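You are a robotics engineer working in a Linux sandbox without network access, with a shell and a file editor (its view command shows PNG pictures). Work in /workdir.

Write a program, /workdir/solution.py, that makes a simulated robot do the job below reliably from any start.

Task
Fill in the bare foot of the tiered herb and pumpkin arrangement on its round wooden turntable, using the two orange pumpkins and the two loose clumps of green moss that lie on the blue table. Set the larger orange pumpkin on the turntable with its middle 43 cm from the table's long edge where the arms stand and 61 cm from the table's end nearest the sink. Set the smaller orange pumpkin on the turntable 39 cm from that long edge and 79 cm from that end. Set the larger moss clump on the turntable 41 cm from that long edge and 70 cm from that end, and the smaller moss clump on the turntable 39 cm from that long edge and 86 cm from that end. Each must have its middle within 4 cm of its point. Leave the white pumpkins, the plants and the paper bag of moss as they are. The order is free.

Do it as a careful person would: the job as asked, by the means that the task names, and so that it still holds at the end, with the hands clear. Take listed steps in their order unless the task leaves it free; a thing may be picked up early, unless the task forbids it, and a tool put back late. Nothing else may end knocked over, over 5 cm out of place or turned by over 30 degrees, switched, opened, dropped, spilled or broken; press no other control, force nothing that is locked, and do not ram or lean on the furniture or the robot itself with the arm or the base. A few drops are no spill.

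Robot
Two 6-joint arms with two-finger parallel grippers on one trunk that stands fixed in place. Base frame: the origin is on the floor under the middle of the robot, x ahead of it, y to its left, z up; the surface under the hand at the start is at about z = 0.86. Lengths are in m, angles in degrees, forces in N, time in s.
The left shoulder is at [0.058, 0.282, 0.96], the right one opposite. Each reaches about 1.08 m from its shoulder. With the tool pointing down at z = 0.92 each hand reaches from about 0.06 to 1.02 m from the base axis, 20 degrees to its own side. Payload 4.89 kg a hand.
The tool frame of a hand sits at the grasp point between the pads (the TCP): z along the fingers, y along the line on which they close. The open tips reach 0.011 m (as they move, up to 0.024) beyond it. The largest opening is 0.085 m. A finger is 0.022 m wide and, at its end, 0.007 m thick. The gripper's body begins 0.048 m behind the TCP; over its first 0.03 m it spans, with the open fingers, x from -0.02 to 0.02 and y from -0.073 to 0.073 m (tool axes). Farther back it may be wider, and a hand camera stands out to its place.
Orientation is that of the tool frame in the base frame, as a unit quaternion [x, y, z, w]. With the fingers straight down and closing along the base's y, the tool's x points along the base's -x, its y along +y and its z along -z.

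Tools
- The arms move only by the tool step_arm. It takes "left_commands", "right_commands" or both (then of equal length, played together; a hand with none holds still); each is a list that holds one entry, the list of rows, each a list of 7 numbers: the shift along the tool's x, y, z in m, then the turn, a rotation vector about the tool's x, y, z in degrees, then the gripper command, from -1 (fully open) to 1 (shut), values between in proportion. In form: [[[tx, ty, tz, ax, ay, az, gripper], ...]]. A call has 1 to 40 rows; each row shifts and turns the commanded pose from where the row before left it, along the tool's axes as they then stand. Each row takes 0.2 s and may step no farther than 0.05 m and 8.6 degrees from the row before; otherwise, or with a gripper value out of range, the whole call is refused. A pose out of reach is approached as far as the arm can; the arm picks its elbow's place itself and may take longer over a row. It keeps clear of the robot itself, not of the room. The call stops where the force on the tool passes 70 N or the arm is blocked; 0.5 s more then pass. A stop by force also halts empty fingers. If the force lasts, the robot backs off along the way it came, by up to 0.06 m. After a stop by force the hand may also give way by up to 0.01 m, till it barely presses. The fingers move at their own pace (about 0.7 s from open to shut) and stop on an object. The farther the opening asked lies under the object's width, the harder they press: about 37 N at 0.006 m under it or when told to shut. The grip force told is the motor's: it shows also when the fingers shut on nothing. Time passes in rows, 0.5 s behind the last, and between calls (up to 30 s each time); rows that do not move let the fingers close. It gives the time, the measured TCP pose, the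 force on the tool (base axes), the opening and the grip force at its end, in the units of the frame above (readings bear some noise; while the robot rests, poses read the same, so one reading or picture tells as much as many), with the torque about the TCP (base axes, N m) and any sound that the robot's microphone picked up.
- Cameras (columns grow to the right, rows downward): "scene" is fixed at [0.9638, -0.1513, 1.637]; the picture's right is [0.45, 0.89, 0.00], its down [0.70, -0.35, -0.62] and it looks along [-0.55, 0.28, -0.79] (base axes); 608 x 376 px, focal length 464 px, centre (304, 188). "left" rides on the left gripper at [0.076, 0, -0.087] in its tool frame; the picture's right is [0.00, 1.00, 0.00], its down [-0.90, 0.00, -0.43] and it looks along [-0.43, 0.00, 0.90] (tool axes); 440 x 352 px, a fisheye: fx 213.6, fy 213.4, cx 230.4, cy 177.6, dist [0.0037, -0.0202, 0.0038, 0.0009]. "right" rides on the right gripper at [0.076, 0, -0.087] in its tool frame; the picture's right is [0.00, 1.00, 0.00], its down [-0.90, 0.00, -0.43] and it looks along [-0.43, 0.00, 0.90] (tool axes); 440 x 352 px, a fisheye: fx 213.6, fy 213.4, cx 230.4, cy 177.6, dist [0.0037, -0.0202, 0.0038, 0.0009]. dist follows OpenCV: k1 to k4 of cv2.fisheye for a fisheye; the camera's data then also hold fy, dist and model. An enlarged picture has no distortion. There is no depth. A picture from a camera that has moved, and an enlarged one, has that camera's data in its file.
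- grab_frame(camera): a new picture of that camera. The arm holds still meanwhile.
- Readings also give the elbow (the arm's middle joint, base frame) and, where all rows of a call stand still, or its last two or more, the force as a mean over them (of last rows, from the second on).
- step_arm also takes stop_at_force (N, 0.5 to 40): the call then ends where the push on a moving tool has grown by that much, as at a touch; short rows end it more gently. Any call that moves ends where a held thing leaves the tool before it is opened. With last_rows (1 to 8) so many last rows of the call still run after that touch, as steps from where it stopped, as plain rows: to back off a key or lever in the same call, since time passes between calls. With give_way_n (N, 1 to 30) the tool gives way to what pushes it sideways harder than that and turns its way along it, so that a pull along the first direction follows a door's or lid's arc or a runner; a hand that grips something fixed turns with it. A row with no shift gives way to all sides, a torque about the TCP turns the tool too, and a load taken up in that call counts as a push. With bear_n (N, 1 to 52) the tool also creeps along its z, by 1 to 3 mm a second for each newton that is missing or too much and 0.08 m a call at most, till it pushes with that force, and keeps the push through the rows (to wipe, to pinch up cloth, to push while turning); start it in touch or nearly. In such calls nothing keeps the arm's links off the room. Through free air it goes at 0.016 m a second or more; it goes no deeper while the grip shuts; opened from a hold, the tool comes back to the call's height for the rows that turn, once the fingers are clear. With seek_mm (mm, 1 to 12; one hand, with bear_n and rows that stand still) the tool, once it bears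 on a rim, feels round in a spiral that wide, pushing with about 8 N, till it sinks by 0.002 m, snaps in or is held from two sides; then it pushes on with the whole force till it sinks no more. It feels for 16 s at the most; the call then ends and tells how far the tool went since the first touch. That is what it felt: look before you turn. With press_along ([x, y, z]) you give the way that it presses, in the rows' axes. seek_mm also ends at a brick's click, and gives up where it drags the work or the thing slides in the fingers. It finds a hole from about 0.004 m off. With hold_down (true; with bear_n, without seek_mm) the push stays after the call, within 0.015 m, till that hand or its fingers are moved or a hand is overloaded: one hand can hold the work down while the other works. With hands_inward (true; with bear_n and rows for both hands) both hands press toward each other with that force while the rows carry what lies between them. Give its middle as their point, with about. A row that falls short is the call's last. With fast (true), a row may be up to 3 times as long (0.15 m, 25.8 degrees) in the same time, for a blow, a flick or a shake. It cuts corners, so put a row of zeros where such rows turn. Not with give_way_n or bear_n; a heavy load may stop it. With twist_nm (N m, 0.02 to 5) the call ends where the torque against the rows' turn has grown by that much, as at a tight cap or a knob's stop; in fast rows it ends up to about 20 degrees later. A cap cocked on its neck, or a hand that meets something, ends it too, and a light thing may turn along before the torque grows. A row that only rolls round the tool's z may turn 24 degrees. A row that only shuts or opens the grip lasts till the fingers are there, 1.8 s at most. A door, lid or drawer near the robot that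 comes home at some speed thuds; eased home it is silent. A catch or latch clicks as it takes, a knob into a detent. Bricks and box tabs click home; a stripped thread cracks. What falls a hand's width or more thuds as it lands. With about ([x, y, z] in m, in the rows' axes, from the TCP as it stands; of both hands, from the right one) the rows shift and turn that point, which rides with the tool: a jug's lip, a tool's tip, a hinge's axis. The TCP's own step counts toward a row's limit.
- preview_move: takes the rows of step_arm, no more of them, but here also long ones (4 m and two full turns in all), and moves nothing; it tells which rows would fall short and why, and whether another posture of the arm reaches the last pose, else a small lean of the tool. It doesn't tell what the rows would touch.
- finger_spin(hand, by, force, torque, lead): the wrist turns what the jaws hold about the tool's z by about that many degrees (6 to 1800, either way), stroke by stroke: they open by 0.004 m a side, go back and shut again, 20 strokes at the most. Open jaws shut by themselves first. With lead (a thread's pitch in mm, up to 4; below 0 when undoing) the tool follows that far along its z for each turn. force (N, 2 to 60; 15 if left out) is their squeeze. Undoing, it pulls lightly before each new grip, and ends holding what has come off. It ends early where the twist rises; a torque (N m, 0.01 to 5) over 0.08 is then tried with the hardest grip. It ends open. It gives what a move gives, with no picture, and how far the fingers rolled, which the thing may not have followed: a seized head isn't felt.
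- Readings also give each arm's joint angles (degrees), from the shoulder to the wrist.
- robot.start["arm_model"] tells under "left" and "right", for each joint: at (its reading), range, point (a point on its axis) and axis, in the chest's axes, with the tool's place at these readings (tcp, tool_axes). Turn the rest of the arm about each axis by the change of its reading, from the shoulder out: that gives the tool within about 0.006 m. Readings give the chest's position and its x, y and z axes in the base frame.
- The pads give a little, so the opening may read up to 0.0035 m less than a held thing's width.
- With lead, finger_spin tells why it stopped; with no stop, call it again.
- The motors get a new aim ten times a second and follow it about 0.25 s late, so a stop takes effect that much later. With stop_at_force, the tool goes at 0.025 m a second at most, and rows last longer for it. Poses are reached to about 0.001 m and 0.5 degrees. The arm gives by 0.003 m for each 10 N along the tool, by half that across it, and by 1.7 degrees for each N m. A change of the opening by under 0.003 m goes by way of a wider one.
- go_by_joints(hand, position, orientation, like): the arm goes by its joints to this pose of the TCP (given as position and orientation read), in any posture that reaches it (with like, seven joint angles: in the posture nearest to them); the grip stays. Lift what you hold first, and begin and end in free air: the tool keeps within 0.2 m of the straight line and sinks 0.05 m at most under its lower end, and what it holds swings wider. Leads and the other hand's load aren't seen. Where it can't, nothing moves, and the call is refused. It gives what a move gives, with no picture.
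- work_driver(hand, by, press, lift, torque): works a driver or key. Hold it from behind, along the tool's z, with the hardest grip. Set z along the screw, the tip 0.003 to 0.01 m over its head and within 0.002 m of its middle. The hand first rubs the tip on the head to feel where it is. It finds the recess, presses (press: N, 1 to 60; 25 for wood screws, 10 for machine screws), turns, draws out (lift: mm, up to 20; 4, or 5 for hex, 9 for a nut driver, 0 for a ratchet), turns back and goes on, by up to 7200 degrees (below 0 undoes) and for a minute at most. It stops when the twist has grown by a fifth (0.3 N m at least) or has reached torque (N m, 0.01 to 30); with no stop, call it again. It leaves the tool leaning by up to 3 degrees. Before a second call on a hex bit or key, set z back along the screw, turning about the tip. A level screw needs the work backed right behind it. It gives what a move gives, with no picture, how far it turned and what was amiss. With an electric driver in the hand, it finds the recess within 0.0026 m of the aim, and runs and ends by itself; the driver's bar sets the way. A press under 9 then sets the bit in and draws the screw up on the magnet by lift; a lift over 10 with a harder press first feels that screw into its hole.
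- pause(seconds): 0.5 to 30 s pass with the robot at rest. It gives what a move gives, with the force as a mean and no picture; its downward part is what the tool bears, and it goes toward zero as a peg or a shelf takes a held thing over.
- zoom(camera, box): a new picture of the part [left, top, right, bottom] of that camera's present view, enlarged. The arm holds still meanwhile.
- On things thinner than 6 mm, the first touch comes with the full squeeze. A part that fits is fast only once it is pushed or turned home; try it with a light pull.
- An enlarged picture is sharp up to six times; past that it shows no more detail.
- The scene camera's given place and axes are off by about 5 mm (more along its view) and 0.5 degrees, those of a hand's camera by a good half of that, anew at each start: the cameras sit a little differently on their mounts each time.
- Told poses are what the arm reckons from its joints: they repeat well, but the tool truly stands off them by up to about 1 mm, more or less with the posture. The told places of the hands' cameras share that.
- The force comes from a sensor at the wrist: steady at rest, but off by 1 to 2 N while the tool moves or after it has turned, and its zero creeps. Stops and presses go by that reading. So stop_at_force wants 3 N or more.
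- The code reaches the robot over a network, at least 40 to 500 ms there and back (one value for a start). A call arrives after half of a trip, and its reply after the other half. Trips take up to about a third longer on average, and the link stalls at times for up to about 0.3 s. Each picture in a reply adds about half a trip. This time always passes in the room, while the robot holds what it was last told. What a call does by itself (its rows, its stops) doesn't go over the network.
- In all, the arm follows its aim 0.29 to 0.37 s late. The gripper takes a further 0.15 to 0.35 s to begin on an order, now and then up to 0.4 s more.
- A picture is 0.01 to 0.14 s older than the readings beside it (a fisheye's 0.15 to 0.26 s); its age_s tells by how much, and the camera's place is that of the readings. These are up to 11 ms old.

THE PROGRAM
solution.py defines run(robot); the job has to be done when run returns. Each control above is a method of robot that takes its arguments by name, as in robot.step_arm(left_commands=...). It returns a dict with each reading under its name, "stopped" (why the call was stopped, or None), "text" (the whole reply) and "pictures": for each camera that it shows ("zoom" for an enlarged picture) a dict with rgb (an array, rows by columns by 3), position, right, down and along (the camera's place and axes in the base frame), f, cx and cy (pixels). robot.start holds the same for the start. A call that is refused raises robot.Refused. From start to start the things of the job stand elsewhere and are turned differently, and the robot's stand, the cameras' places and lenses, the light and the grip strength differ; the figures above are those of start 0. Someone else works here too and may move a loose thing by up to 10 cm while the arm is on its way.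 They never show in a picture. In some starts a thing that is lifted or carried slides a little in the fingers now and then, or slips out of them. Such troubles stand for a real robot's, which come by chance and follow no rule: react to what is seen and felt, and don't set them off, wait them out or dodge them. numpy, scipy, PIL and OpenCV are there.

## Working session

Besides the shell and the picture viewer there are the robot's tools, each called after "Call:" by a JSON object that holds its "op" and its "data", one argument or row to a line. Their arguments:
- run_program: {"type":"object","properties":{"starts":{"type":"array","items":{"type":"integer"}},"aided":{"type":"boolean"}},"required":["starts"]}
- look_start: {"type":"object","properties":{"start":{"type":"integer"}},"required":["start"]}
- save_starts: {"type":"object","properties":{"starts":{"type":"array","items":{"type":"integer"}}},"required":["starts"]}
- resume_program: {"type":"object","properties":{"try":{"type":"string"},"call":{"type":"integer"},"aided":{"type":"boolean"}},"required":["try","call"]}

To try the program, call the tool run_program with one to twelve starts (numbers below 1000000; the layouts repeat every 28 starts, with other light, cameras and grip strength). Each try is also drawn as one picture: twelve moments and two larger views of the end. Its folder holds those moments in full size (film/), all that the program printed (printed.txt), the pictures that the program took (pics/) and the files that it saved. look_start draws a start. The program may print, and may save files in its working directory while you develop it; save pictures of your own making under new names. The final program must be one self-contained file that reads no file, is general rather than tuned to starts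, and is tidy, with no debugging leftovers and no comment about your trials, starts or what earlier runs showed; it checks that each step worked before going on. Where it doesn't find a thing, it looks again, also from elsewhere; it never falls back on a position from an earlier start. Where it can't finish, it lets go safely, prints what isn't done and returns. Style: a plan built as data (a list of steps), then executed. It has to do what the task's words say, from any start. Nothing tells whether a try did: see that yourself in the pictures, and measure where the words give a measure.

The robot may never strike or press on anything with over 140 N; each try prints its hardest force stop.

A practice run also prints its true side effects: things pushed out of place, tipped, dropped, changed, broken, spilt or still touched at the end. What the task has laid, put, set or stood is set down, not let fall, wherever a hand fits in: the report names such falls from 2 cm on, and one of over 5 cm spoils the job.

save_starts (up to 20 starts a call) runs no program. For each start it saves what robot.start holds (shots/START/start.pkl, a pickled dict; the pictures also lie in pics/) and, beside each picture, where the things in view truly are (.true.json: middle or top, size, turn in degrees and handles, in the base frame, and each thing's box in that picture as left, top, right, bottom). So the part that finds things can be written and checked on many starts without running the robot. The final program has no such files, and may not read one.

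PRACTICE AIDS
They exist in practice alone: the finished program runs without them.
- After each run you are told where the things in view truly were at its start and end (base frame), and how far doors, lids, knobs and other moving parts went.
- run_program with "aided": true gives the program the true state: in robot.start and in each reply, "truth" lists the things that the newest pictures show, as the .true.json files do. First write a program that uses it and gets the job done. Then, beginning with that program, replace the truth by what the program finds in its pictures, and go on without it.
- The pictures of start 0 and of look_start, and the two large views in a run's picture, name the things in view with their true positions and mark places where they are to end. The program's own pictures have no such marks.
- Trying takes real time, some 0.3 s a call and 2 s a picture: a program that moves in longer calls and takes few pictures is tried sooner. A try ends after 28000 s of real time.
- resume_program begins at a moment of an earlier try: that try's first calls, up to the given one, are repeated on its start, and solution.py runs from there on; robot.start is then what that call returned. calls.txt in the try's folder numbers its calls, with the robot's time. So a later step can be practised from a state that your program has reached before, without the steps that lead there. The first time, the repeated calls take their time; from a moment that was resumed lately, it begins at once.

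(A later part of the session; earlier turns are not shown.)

View /workdir/sheet_scene0.png

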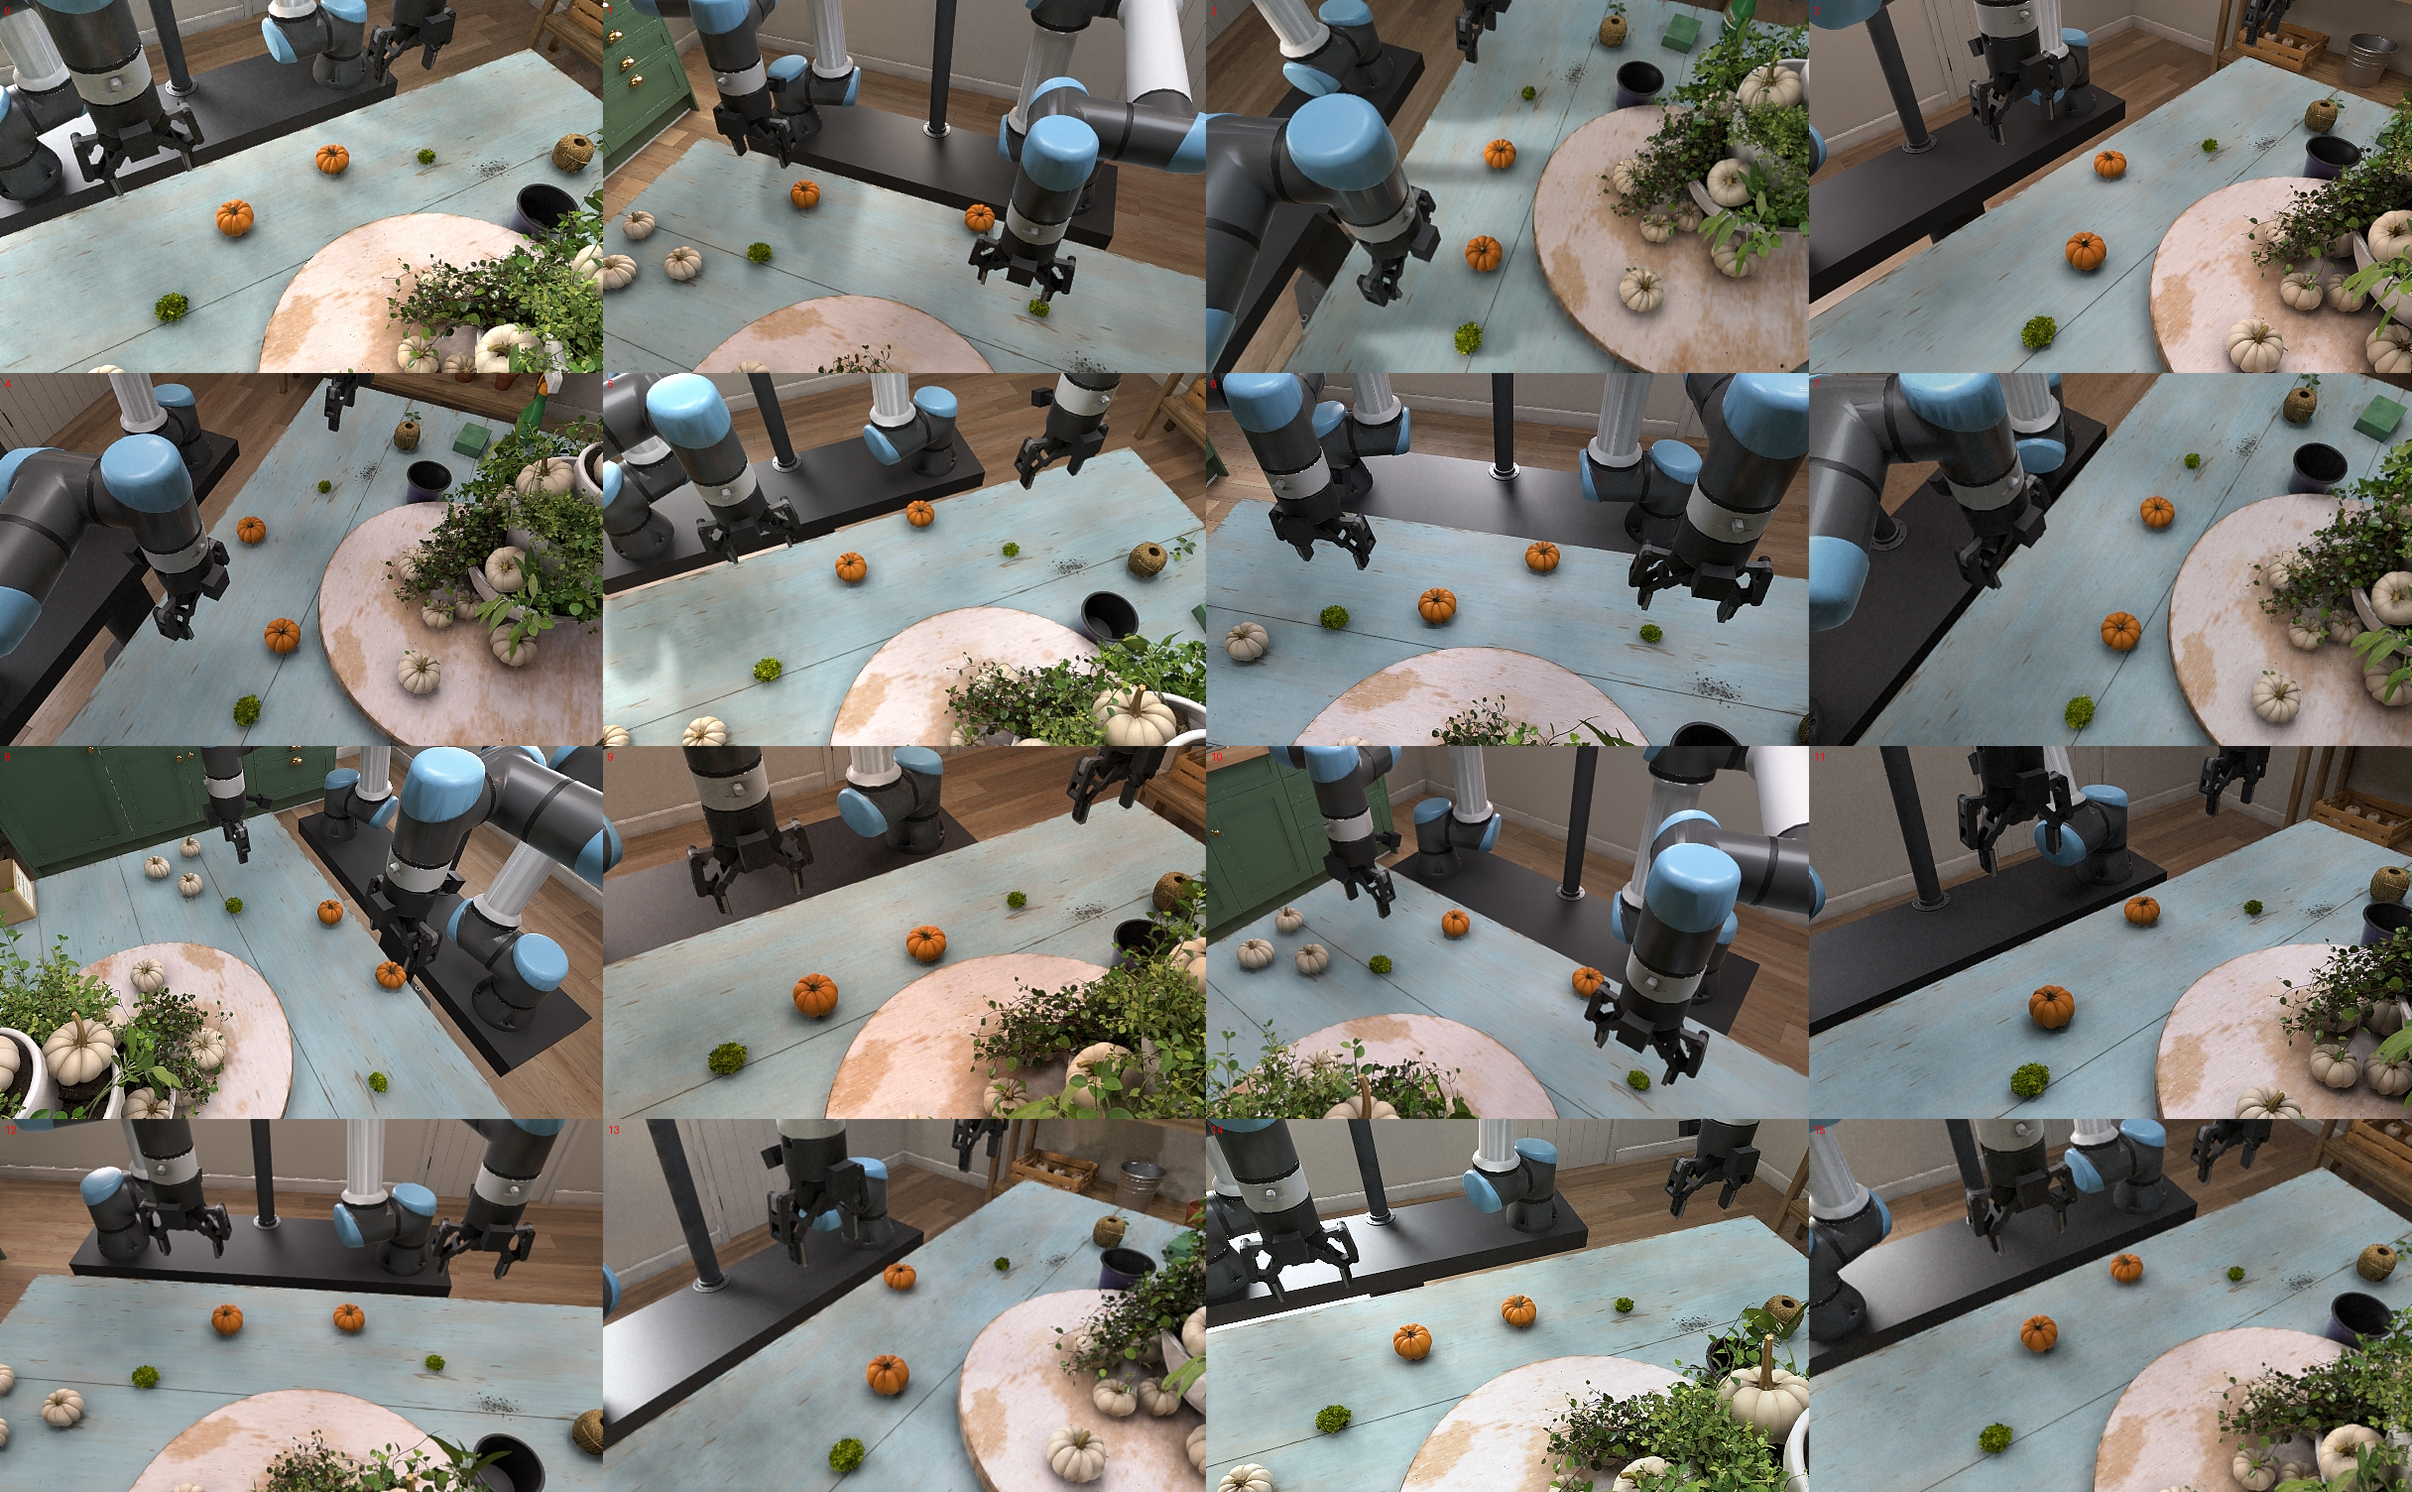

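View /workdir/sheet_right0.png

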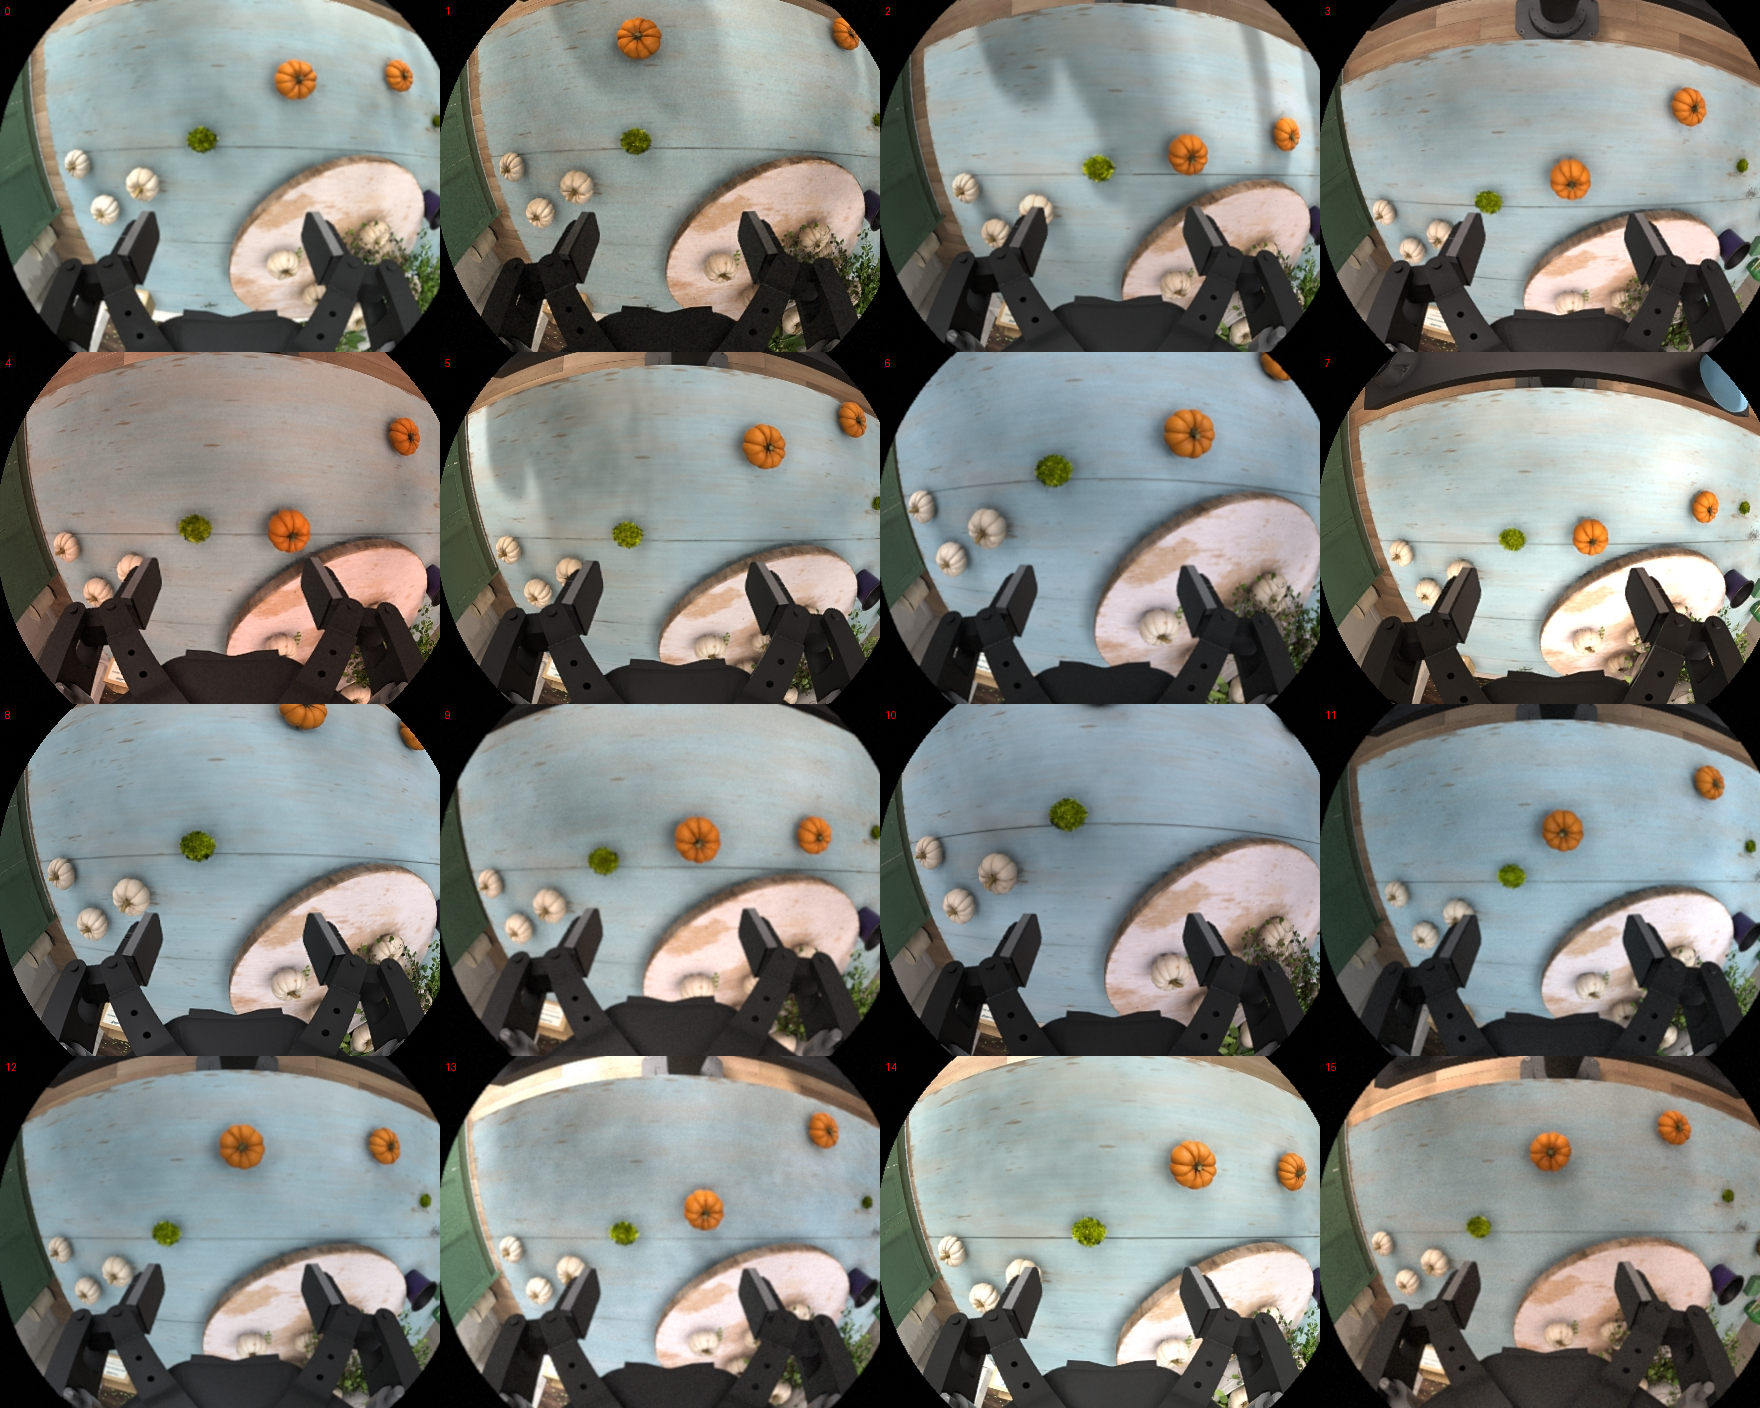

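View /workdir/sheet_left0.png

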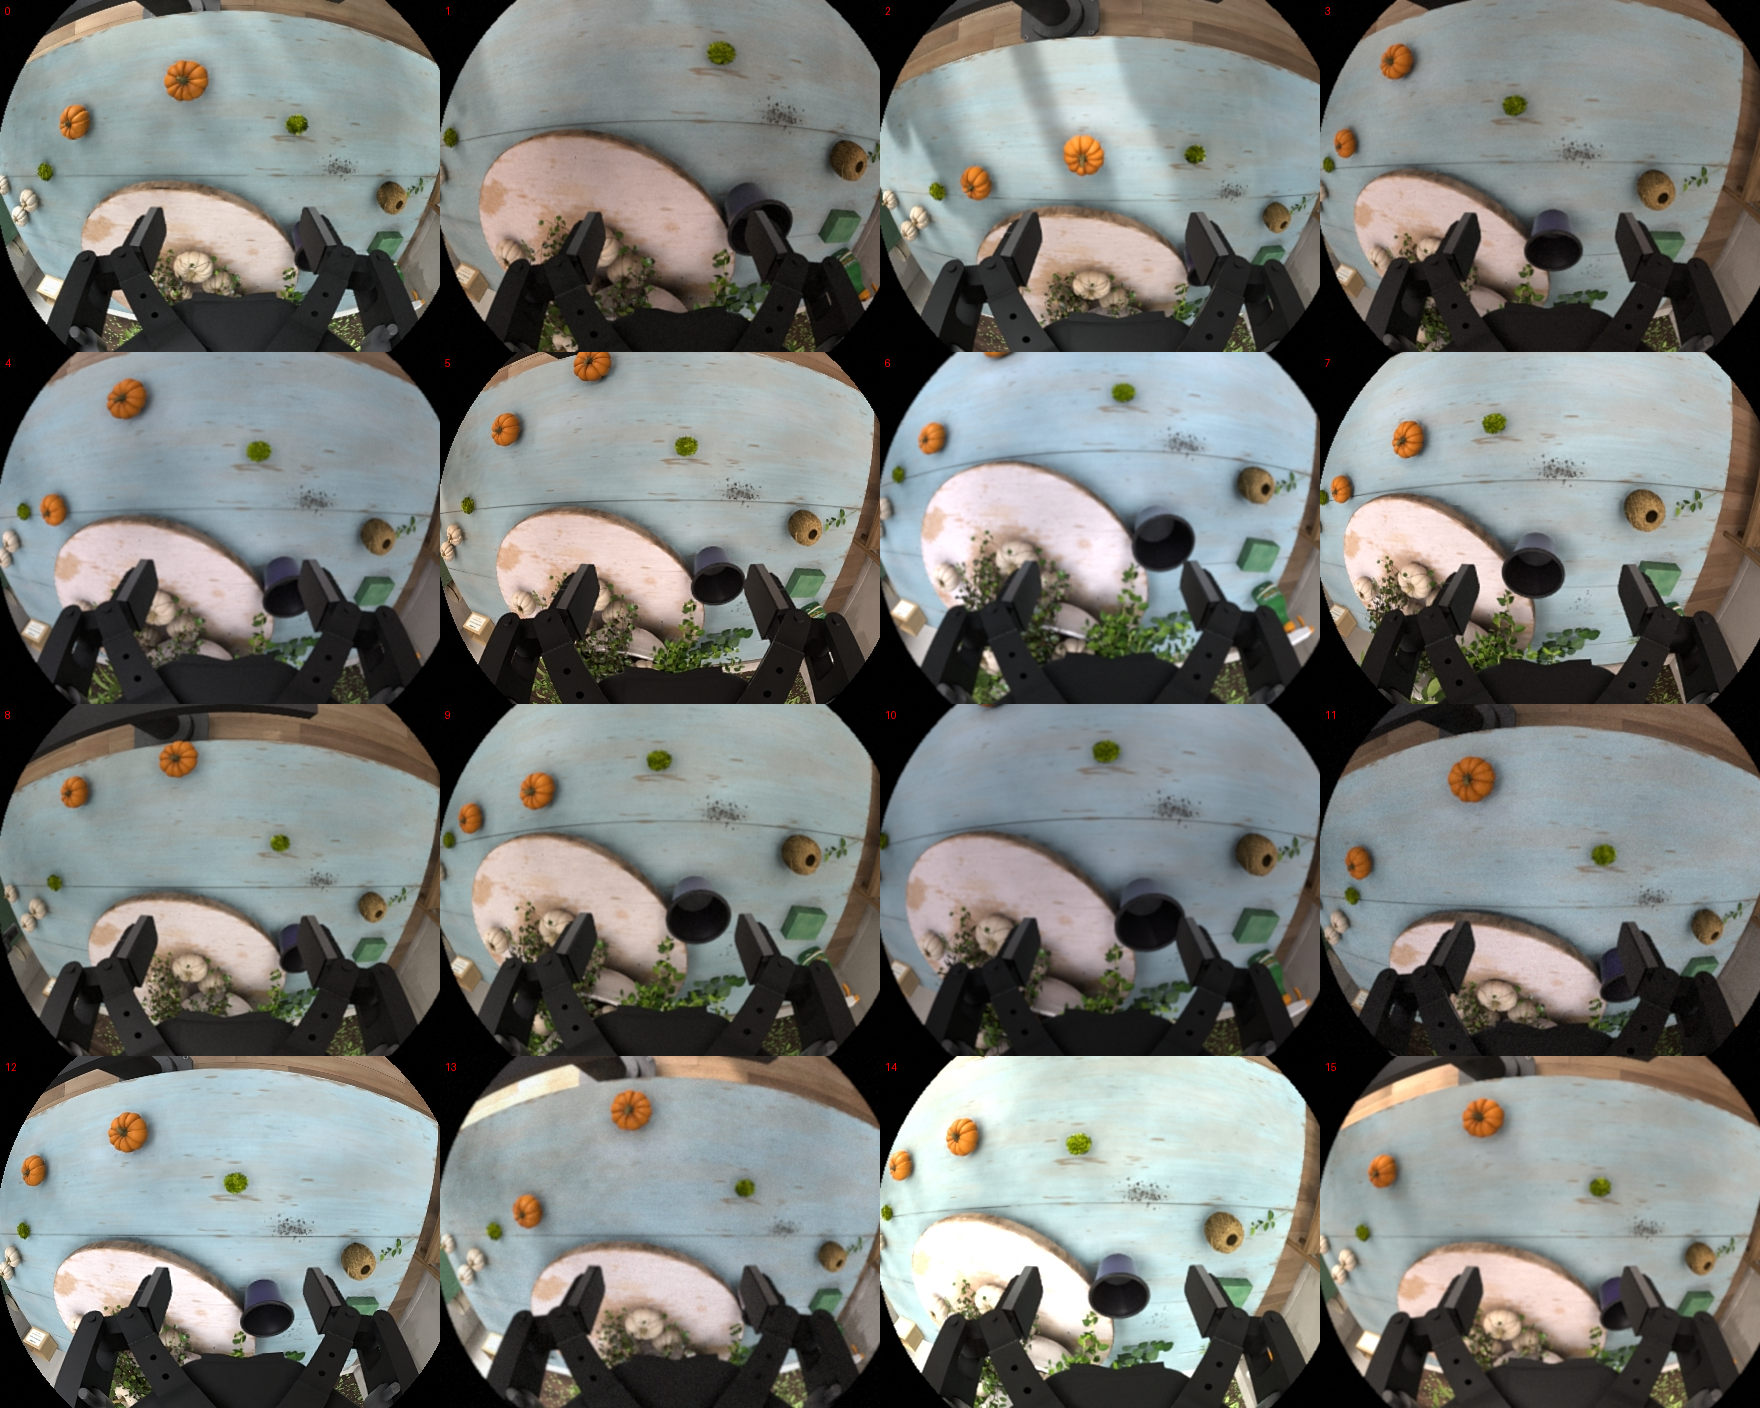

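```bash
cd /workdir; mkdir -p dev; cat > dev/base.py <<'E'
import numpy as np, cv2, pickle, time
from scipy.spatial.transform import Rotation as Rot
DOWN = Rot.from_quat([0,1,0,0])
def ori(yaw=0, pitch=0, roll=0):
    return Rot.from_euler('z',yaw,degrees=True)*Rot.from_euler('y',pitch,degrees=True)*Rot.from_euler('x',roll,degrees=True)*DOWN
class Bot:
    def __init__(s, robot):
        s.r=robot; s.last=robot.start; s.grip={'left':-1,'right':-1}; s.log=[]
    def pose(s,h):
        return np.array(s.last[h+'_position']), Rot.from_quat(s.last[h+'_orientation'])
    def rows(s,h,p,R,n,g):
        p0,R0=s.pose(h); d=(np.array(p)-p0)/n; rv=(R0.inv()*R).as_rotvec()/n
        out=[];Rc=R0
        for i in range(n):
            out.append([*map(float,Rc.inv().apply(d)),*map(float,np.degrees(rv)),float(g)]); Rc=Rc*Rot.from_rotvec(rv)
        return out
    def move(s,targets,step=0.04,**kw):
        n=1
        for h,(p,R) in targets.items():
            p0,R0=s.pose(h); n=max(n,int(np.ceil(np.linalg.norm(np.array(p)-p0)/step)),int(np.ceil(np.degrees((R0.inv()*R).magnitude())/8)))
        a={h+'_commands':[s.rows(h,p,R,n,s.grip[h])] for h,(p,R) in targets.items()}
        s.last=s.r.step_arm(**a,**kw)
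        for h,(p,R) in targets.items():
            print('move',h,np.round(p,4),'->',s.last[h+'_position'],'F',s.last[h+'_wrist_force'],'w',s.last[h+'_width'],s.last[h+'_grasp_force'],'t',s.last['time_s'],s.last['stopped'],list(s.last['pictures']))
        return s.last
    def setgrip(s,h,g,n=1):
        s.grip[h]=g
        s.last=s.r.step_arm(**{h+'_commands':[[[0,0,0,0,0,0,g]]*n]})
        print('grip',h,g,s.last[h+'_position'],'F',s.last[h+'_wrist_force'],'w',s.last[h+'_width'],s.last[h+'_grasp_force'],'t',s.last['time_s'],s.last['stopped'])
E
cat dev/base.py > solution.py; cat >> solution.py <<'E'
def run(robot):
    b=Bot(robot); out={}
    print(robot.start.keys())
    b.move({'right':([0.42,-0.42,1.2],ori()),'left':([0.42,0.42,1.2],ori())})
    print(b.last['text'])
    out['survey']=b.last['pictures']
    b.move({'right':([0.45,-0.45,1.25],ori(-70,-45))})
    out['sink']=b.last['pictures']
    b.move({'right':([0.42,-0.42,1.2],ori())})
    for h,p in (('right',[0.454,-0.044]),('left',[0.403,0.204])):
        b.move({h:([p[0]+0.076,p[1],1.02],ori())})
        out[h+'top']=b.last['pictures']
        z=robot.zoom(camera=h,box=[160,10,300,150]); print(z['text'],{k:v for k,v in z['pictures']['zoom'].items() if k!='rgb'},z['pictures']['zoom']['rgb'].shape)
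        out[h+'topz']=z['pictures']
        b.move({h:([p[0]-0.08,p[1],0.94],ori(0,-25))})
        out[h+'side']=b.last['pictures']
        z=robot.zoom(camera=h,box=[160,100,300,240]); out[h+'sidez']=z['pictures']
        b.move({h:([p[0]-0.03,p[1],1.1],ori())})
        b.move({h:([0.42,0.42 if h=='left' else -0.42,1.2],ori())})
    b.move({'left':([0.55,0.14,1.1],ori(0,-20))})
    out['arr']=b.last['pictures']
    z=robot.zoom(camera='left',box=[130,60,330,220]); out['arrz']=z['pictures']
    pickle.dump(out,open('explore.pkl','wb'))
E
```

```text
(no output)
```

Call:
{"op": "run_program", "data": {
  "starts": [0],
  "aided": true
}}

```text
start 0: the program ran to its end; ended at 28 s after 17 calls; force stops 0; side effects: none; picture: runs/004_start0/film.png
truly, at the start (base frame, m): mini pumpkin middle [0.454, -0.044, 0.891], turned 176.0 degrees; turntable front top [0.675, 0.12, 0.91], turned -90.0 degrees; mini pumpkin middle [0.403, 0.204, 0.888], turned -115.0 degrees; moss clump middle [0.569, -0.21, 0.874]; moss clump middle [0.479, 0.4, 0.87]; wire vine sprig middle [0.776, 0.247, 0.962], turned to 0.0 degrees (shut 0.0, open 80.0); wire vine sprig middle [0.813, 0.261, 1.029], turned to 0.0 degrees (shut 0.0, open 80.0); sage sprig middle [0.836, 0.314, 1.16], turned to -0.1 degrees (shut 0.0, open 80.0); wire vine sprig middle [0.791, 0.163, 1.017], turned to 0.0 degrees (shut 0.0, open 80.0); wire vine sprig middle [0.822, 0.264, 1.032], turned to 0.0 degrees (shut 0.0, open 80.0); wire vine sprig middle [0.827, 0.259, 1.028], turned to -0.0 degrees (shut 0.0, open 80.0); mini pumpkin middle [0.66, -0.34, 0.893], turned -27.0 degrees; wire vine sprig middle [0.849, 0.246, 1.124], turned to 0.0 degrees (shut 0.0, open 80.0);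 wire vine sprig middle [0.823, 0.169, 1.062], turned to 0.0 degrees (shut 0.0, open 80.0); wire vine sprig middle [0.824, 0.272, 1.01], turned to 0.0 degrees (shut 0.0, open 80.0); sage sprig middle [0.85, 0.301, 1.212], turned to -0.1 degrees (shut 0.0, open 80.0)
truly, at the end (base frame, m): mini pumpkin middle [0.404, -0.085, 0.891], turned 173.0 degrees; turntable front top [0.675, 0.12, 0.91], turned -90.0 degrees; mini pumpkin middle [0.403, 0.204, 0.888], turned -115.0 degrees; moss clump middle [0.569, -0.21, 0.874]; moss clump middle [0.479, 0.4, 0.87]; wire vine sprig middle [0.791, 0.163, 1.017], turned to 0.0 degrees (shut 0.0, open 80.0); wire vine sprig middle [0.814, 0.132, 1.026], turned to 0.0 degrees (shut 0.0, open 80.0); wire vine sprig middle [0.82, 0.163, 1.042], turned to 0.0 degrees (shut 0.0, open 80.0); wire vine sprig middle [0.823, 0.169, 1.062], turned to 0.0 degrees (shut 0.0, open 80.0); wire vine sprig middle [0.807, 0.155, 0.992], turned to 0.0 degrees (shut 0.0, open 80.0); wire vine sprig middle [0.817, 0.136, 1.014], turned to 0.0 degrees (shut 0.0, open 80.0); wire vine sprig middle [0.776, 0.247, 0.962], turned to 0.0 degrees (shut 0.0, open 80.0); mini pumpkin middle [0.779, 0.196, 0.942], turned -82.0 degrees; wire vine sprig middle [0.822, 0.145, 1.006], turned to 0.0 degrees (shut 0.0, open 80.0); wire vine sprig middle [0.822, 0.175, 1.01], turned to 0.0 degrees (shut 0.0, open 80.0); wire vine sprig middle [0.826, 0.167, 1.017], turned to 0.0 degrees (shut 0.0, open 80.0)
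truly, parts that move: wire vine sprig turns from 0 (shut) to 80 (open) degrees: 0 at the start, 0 to 0 on the way, 0 at the end; wire vine sprig turns from 0 (shut) to 80 (open) degrees: 0 at the start, 0 to 0 on the way, 0 at the end; sage sprig turns from 0 (shut) to 80 (open) degrees: -0.1 at the start, -0.1 to -0.1 on the way, -0.1 at the end; wire vine sprig turns from 0 (shut) to 80 (open) degrees: 0 at the start, 0 to 0 on the way, 0 at the end; wire vine sprig turns from 0 (shut) to 80 (open) degrees: 0 at the start, 0 to 0 on the way, 0 at the end; wire vine sprig turns from 0 (shut) to 80 (open) degrees: -0 at the start, -0 to -0 on the way, -0 at the end; wire vine sprig turns from 0 (shut) to 80 (open) degrees: 0 at the start, 0 to 0 on the way, 0 at the end; wire vine sprig turns from 0 (shut) to 80 (open) degrees: 0 at the start, 0 to 0 on the way, 0 at the end
0.5, -0.4]
left_ft_torque: [-0.06, -0.03, 0.01]
left_width: 0.0853
left_grasp_force: 0.0
left_joint angles: [-21.9, -20.6, 0.0, 98.2, 77.7, 89.9, -21.9]
left_elbow: [-0.0761, 0.358, 1.358]
right_position: [0.4196, -0.4204, 1.1994]
right_orientation: [0.0, 1.0, 0.002, 0.002]
right_wrist_force: [0.0, 0.0, -0.7]
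right_ft_torque: [0.0, 0.01, -0.01]
right_width: 0.0853
right_grasp_force: 0.1
right_joint angles: [-22.1, -20.7, 0.0, 98.3, 77.7, 89.8, -22.1]
right_elbow: [-0.0772, -0.3571, 1.3579]
left joints allow a turn about the tool's z of: [150.0, -190.0]
right joints allow a turn about the tool's z of: [190.0, -150.0]
chest position: [0.0001, 0.0001, 0.9599]
chest axes: [[1.0, 0.0, 0.0], [0.0, 1.0, 0.0], [0.0, 0.0, 1.0]]
move right [ 0.45 -0.45  1.25] -> [0.4503, -0.4498, 1.251] F [-1.6, 5.2, -3.4] w 0.0853 0.0 t 5.2 None []
move right [ 0.42 -0.42  1.2 ] -> [0.4199, -0.4197, 1.1996] F [0.2, -0.2, 0.0] w 0.0853 0.0 t 8.1 None []
move right [ 0.53  -0.044  1.02 ] -> [0.53, -0.0446, 1.0195] F [0.1, 0.2, 0.1] w 0.0853 0.3 t 11.0 None []
2.20 times; it has an f, cx and cy of its own {'position': array([ 0.4536, -0.044 ,  1.1067]), 'right': array([ 0.0033,  1.    , -0.0047]), 'down': array([ 0.9041, -0.001 ,  0.4274]), 'along': array([ 0.4274, -0.0057, -0.9041]), 'f': 470.3, 'cx': 221.1, 'cy': 500.9, 'age_s': 0.236} (440, 440, 3)
move right [ 0.374 -0.044  0.94 ] -> [0.3749, -0.0446, 0.9396] F [1.3, 2.9, 0.3] w 0.0853 0.1 t 12.8 None []
move right [ 0.424 -0.044  1.1  ] -> [0.4239, -0.0437, 1.1002] F [0.2, 0.2, -0.3] w 0.0853 0.1 t 14.6 None []
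move right [ 0.42 -0.42  1.2 ] -> [0.4182, -0.4189, 1.1993] F [0.4, 0.5, -0.4] w 0.0853 0.0 t 17.5 None []
move left [0.479 0.204 1.02 ] -> [0.4789, 0.2039, 1.021] F [-0.8, 0.3, -0.3] w 0.0853 0.1 t 19.8 None []
2.20 times; it has an f, cx and cy of its own {'position': array([0.4029, 0.2043, 1.1077]), 'right': array([-2.0e-04,  1.0e+00,  1.6e-03]), 'down': array([ 9.036e-01, -5.000e-04,  4.285e-01]), 'along': array([ 0.4285,  0.0015, -0.9035]), 'f': 470.3, 'cx': 221.1, 'cy': 500.9, 'age_s': 0.176} (440, 440, 3)
move left [0.323 0.204 0.94 ] -> [0.3235, 0.2047, 0.9397] F [-0.9, 1.0, -2.9] w 0.0853 0.1 t 21.6 None []
move left [0.373 0.204 1.1  ] -> [0.3734, 0.2038, 1.0998] F [-0.6, 0.2, -1.6] w 0.0853 0.0 t 23.6 None []
move left [0.42 0.42 1.2 ] -> [0.4197, 0.4195, 1.1999] F [-0.6, -0.2, -0.7] w 0.0853 0.1 t 25.7 None []
move left [0.55 0.14 1.1 ] -> [0.549, 0.1398, 1.0976] F [-1.2, 1.2, -3.2] w 0.0853 0.0 t 28.2 None []
```

View /workdir/runs/004_start0/film.png

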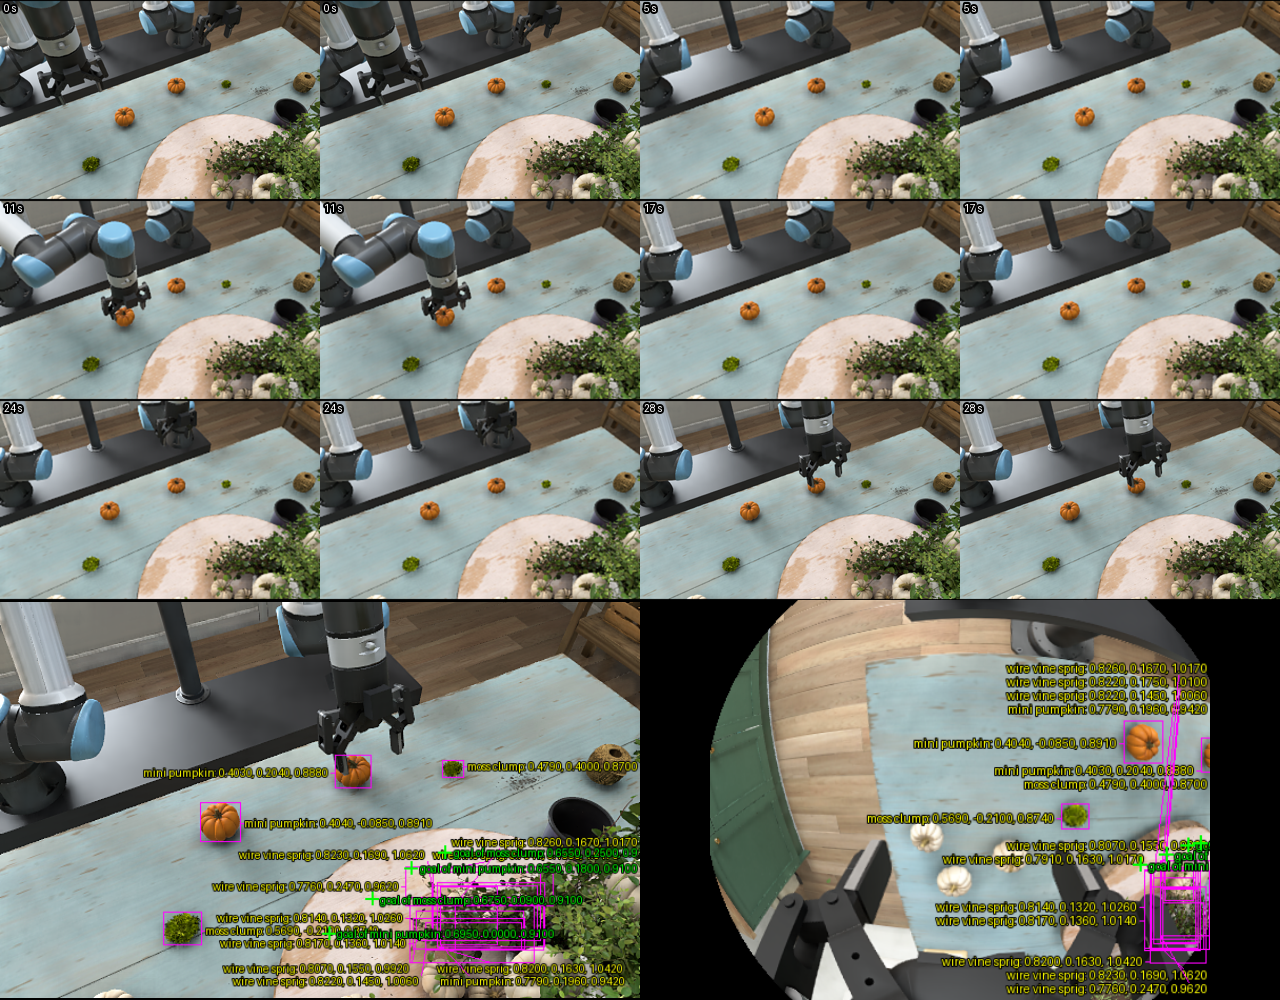

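```bash
cd /workdir; ls -R runs/004_start0; head -30 runs/004_start0/printed.txt; cut -c1-200 runs/004_start0/calls.txt
```

```text
runs/004_start0:
calls.txt
explore.pkl
film
film.png
pics
printed.txt
solution.py

runs/004_start0/film:
00_0s.png
01_0s.png
02_5s.png
03_5s.png
04_11s.png
05_11s.png
06_17s.png
07_17s.png
08_24s.png
09_24s.png
10_28s.png
11_28s.png

runs/004_start0/pics:
000_left.json
000_left.png
000_right.json
000_right.png
000_scene.json
000_scene.png
007_zoom.json
007_zoom.png
009_zoom.json
009_zoom.png
014_zoom.json
014_zoom.png
016_zoom.json
016_zoom.png
021_zoom.json
021_zoom.png
dict_keys(['stopped', 'text', 'time_s', 'left_position', 'left_orientation', 'left_wrist_force', 'left_ft_torque', 'left_width', 'left_grasp_force', 'left_joint angles', 'left_elbow', 'right_position', 'right_orientation', 'right_wrist_force', 'right_ft_torque', 'right_width', 'right_grasp_force', 'right_joint angles', 'right_elbow', 'chest position', 'chest axes', 'truth', 'pictures', 'arm_model'])
move right [ 0.42 -0.42  1.2 ] -> [0.4196, -0.4204, 1.1994] F [0.0, 0.0, -0.7] w 0.0853 0.1 t 2.3 None []
move left [0.42 0.42 1.2 ] -> [0.4199, 0.4195, 1.1996] F [-0.1, 0.5, -0.4] w 0.0853 0.0 t 2.3 None []
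time_s: 2.3
left_position: [0.4199, 0.4195, 1.1996]
left_orientation: [0.0, 1.0, -0.001, 0.001]
left_wrist_force: [-0.1, 0.5, -0.4]
left_ft_torque: [-0.06, -0.03, 0.01]
left_width: 0.0853
left_grasp_force: 0.0
left_joint angles: [-21.9, -20.6, 0.0, 98.2, 77.7, 89.9, -21.9]
left_elbow: [-0.0761, 0.358, 1.358]
right_position: [0.4196, -0.4204, 1.1994]
right_orientation: [0.0, 1.0, 0.002, 0.002]
right_wrist_force: [0.0, 0.0, -0.7]
right_ft_torque: [0.0, 0.01, -0.01]
right_width: 0.0853
right_grasp_force: 0.1
right_joint angles: [-22.1, -20.7, 0.0, 98.3, 77.7, 89.8, -22.1]
right_elbow: [-0.0772, -0.3571, 1.3579]
left joints allow a turn about the tool's z of: [150.0, -190.0]
right joints allow a turn about the tool's z of: [190.0, -150.0]
chest position: [0.0001, 0.0001, 0.9599]
chest axes: [[1.0, 0.0, 0.0], [0.0, 1.0, 0.0], [0.0, 0.0, 1.0]]
move right [ 0.45 -0.45  1.25] -> [0.4503, -0.4498, 1.251] F [-1.6, 5.2, -3.4] w 0.0853 0.0 t 5.2 None []
move right [ 0.42 -0.42  1.2 ] -> [0.4199, -0.4197, 1.1996] F [0.2, -0.2, 0.0] w 0.0853 0.0 t 8.1 None []
move right [ 0.53  -0.044  1.02 ] -> [0.53, -0.0446, 1.0195] F [0.1, 0.2, 0.1] w 0.0853 0.3 t 11.0 None []
2.20 times; it has an f, cx and cy of its own {'position': array([ 0.4536, -0.044 ,  1.1067]), 'right': array([ 0.0033,  1.    , -0.0047]), 'down': array([ 0.9041, -0.001 ,  0.4274]), 'along': array([ 0.4274, -0.0057, -0.9041]), 'f': 470.3, 'cx': 221.1, 'cy': 500.9, 'age_s': 0.236} (440, 440, 3)
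move right [ 0.374 -0.044  0.94 ] -> [0.3749, -0.0446, 0.9396] F [1.3, 2.9, 0.3] w 0.0853 0.1 t 12.8 None []
move right [ 0.424 -0.044  1.1  ] -> [0.4239, -0.0437, 1.1002] F [0.2, 0.2, -0.3] w 0.0853 0.1 t 14.6 None []
1 2.3 s step_arm
2 5.2 s step_arm
3 8.1 s step_arm
4 11.0 s step_arm
5 11.1 s zoom
6 12.8 s step_arm
7 12.9 s zoom
8 14.6 s step_arm
9 17.5 s step_arm
10 19.8 s step_arm
11 19.9 s zoom
12 21.6 s step_arm
13 21.7 s zoom
14 23.6 s step_arm
15 25.7 s step_arm
16 28.2 s step_arm
17 28.2 s zoom
```

```bash
cd /workdir; python3 -c "
from PIL import Image
ims=[Image.open(f'runs/004_start0/pics/{n}_zoom.png') for n in ['007','009','021','014','016']]
S=Image.new('RGB',(440*3,880))
for i,m in enumerate(ims): S.paste(m,((i%3)*440,(i//3)*440))
S.save('v.png')"
```

```text
(no output)
```

View /workdir/v.png

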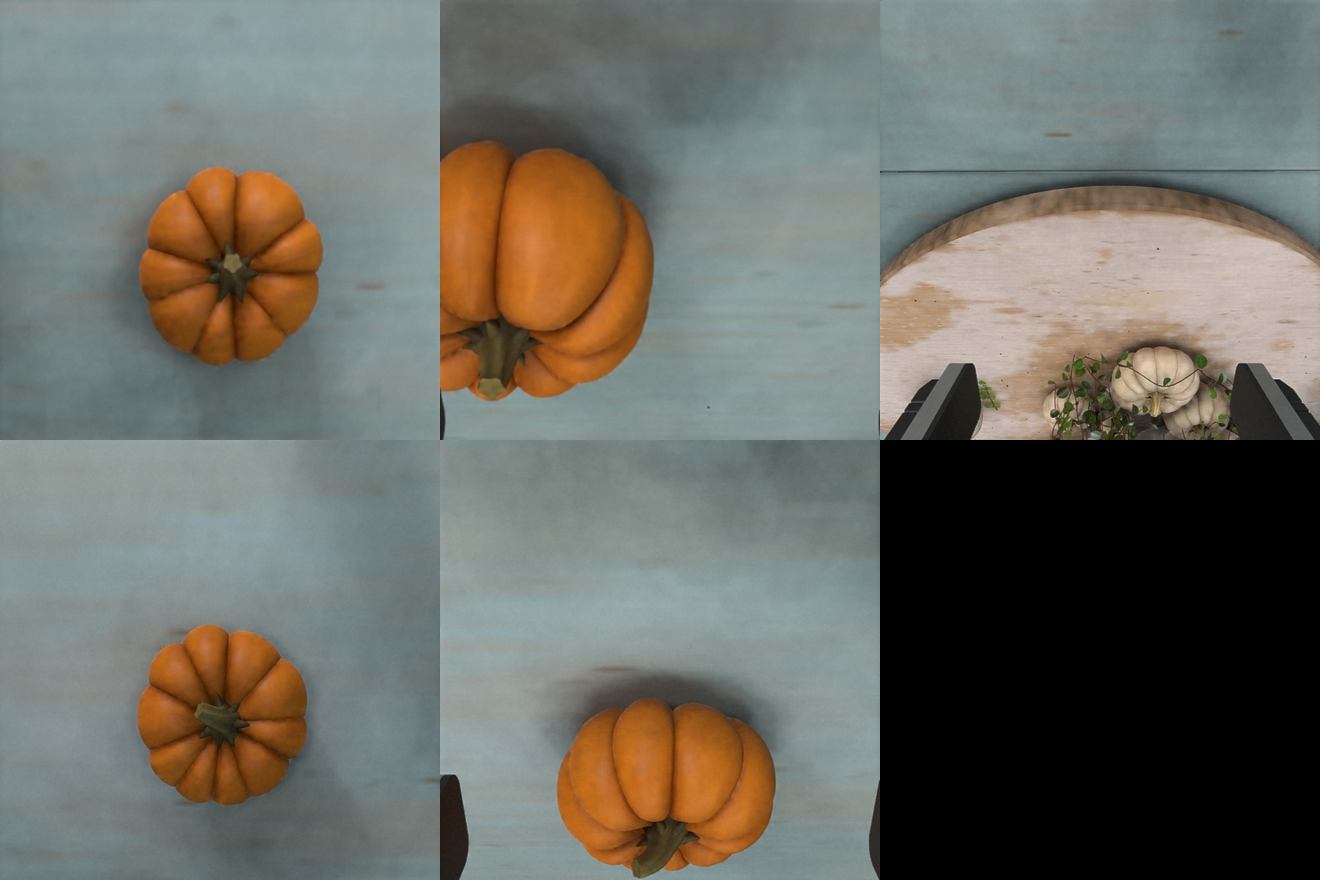

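```bash
cd /workdir; cat dev/base.py > solution.py; cat >> solution.py <<'E'
def run(robot):
    b=Bot(robot)
    def truth(cam,name,near):
        r=robot.grab_frame(camera=cam)
        T=r['truth']; T=T['things'] if isinstance(T,dict) else T
        c=[t for t in T if t['name']==name]
        t=min(c,key=lambda t:np.linalg.norm(np.array(t['centre'][:2])-near[:2])); print('   truth',t); return np.array(t['centre'])
    T=robot.start['truth']; print(type(T))
    b.move({'right':([0.42,-0.42,1.15],ori()),'left':([0.42,0.42,1.15],ori())})
    robot.grab_frame(camera='right'); robot.grab_frame(camera='left')
    for h,name,p,goal,zg in (('right','moss clump',[0.569,-0.21],[0.675,0.09],0.886),('left','moss clump',[0.479,0.4],[0.655,0.25],0.886),('right','mini pumpkin',[0.454,-0.044],[0.695,0],0.887),('left','mini pumpkin',[0.403,0.204],[0.655,0.18],0.887)):
        print('=====',h,name)
        p=np.array(p)
        b.move({h:([p[0]+0.04,p[1],1.0],ori())})
        p=truth(h,name,p)
        b.move({h:([p[0],p[1],0.95],ori())})
        p=truth(h,name,p)
        b.move({h:([p[0],p[1],0.94],ori())})
        b.move({h:([p[0],p[1],zg],ori())},stop_at_force=6)
        p=truth(h,name,p)
        for w in ([0.05,0.04,0.034,0.028,0.022,0.016,0.01] if 'moss' in name else [0]):
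            b.setgrip(h,1-2*w/0.085)
            if b.last[h+'_grasp_force']>8: break
        truth(h,name,p)
        b.move({h:([p[0],p[1],0.97],ori())})
        truth(h,name,p)
        b.move({h:([goal[0],goal[1],0.97],ori())})
        truth(h,name,np.array(goal))
        b.move({h:([goal[0],goal[1],0.92],ori())},step=0.005,stop_at_force=4)
        print(b.last['text'])
        truth(h,name,np.array(goal))
        b.setgrip(h,-1 if 'pump' in name else -0.45)
        truth(h,name,np.array(goal))
        b.move({h:([goal[0],goal[1],1.03],ori())})
        truth(h,name,np.array(goal))
        b.grip[h]=-1
        b.move({h:([0.42,0.42 if h=='left' else -0.42,1.1],ori())})
E
```

```text
(no output)
```

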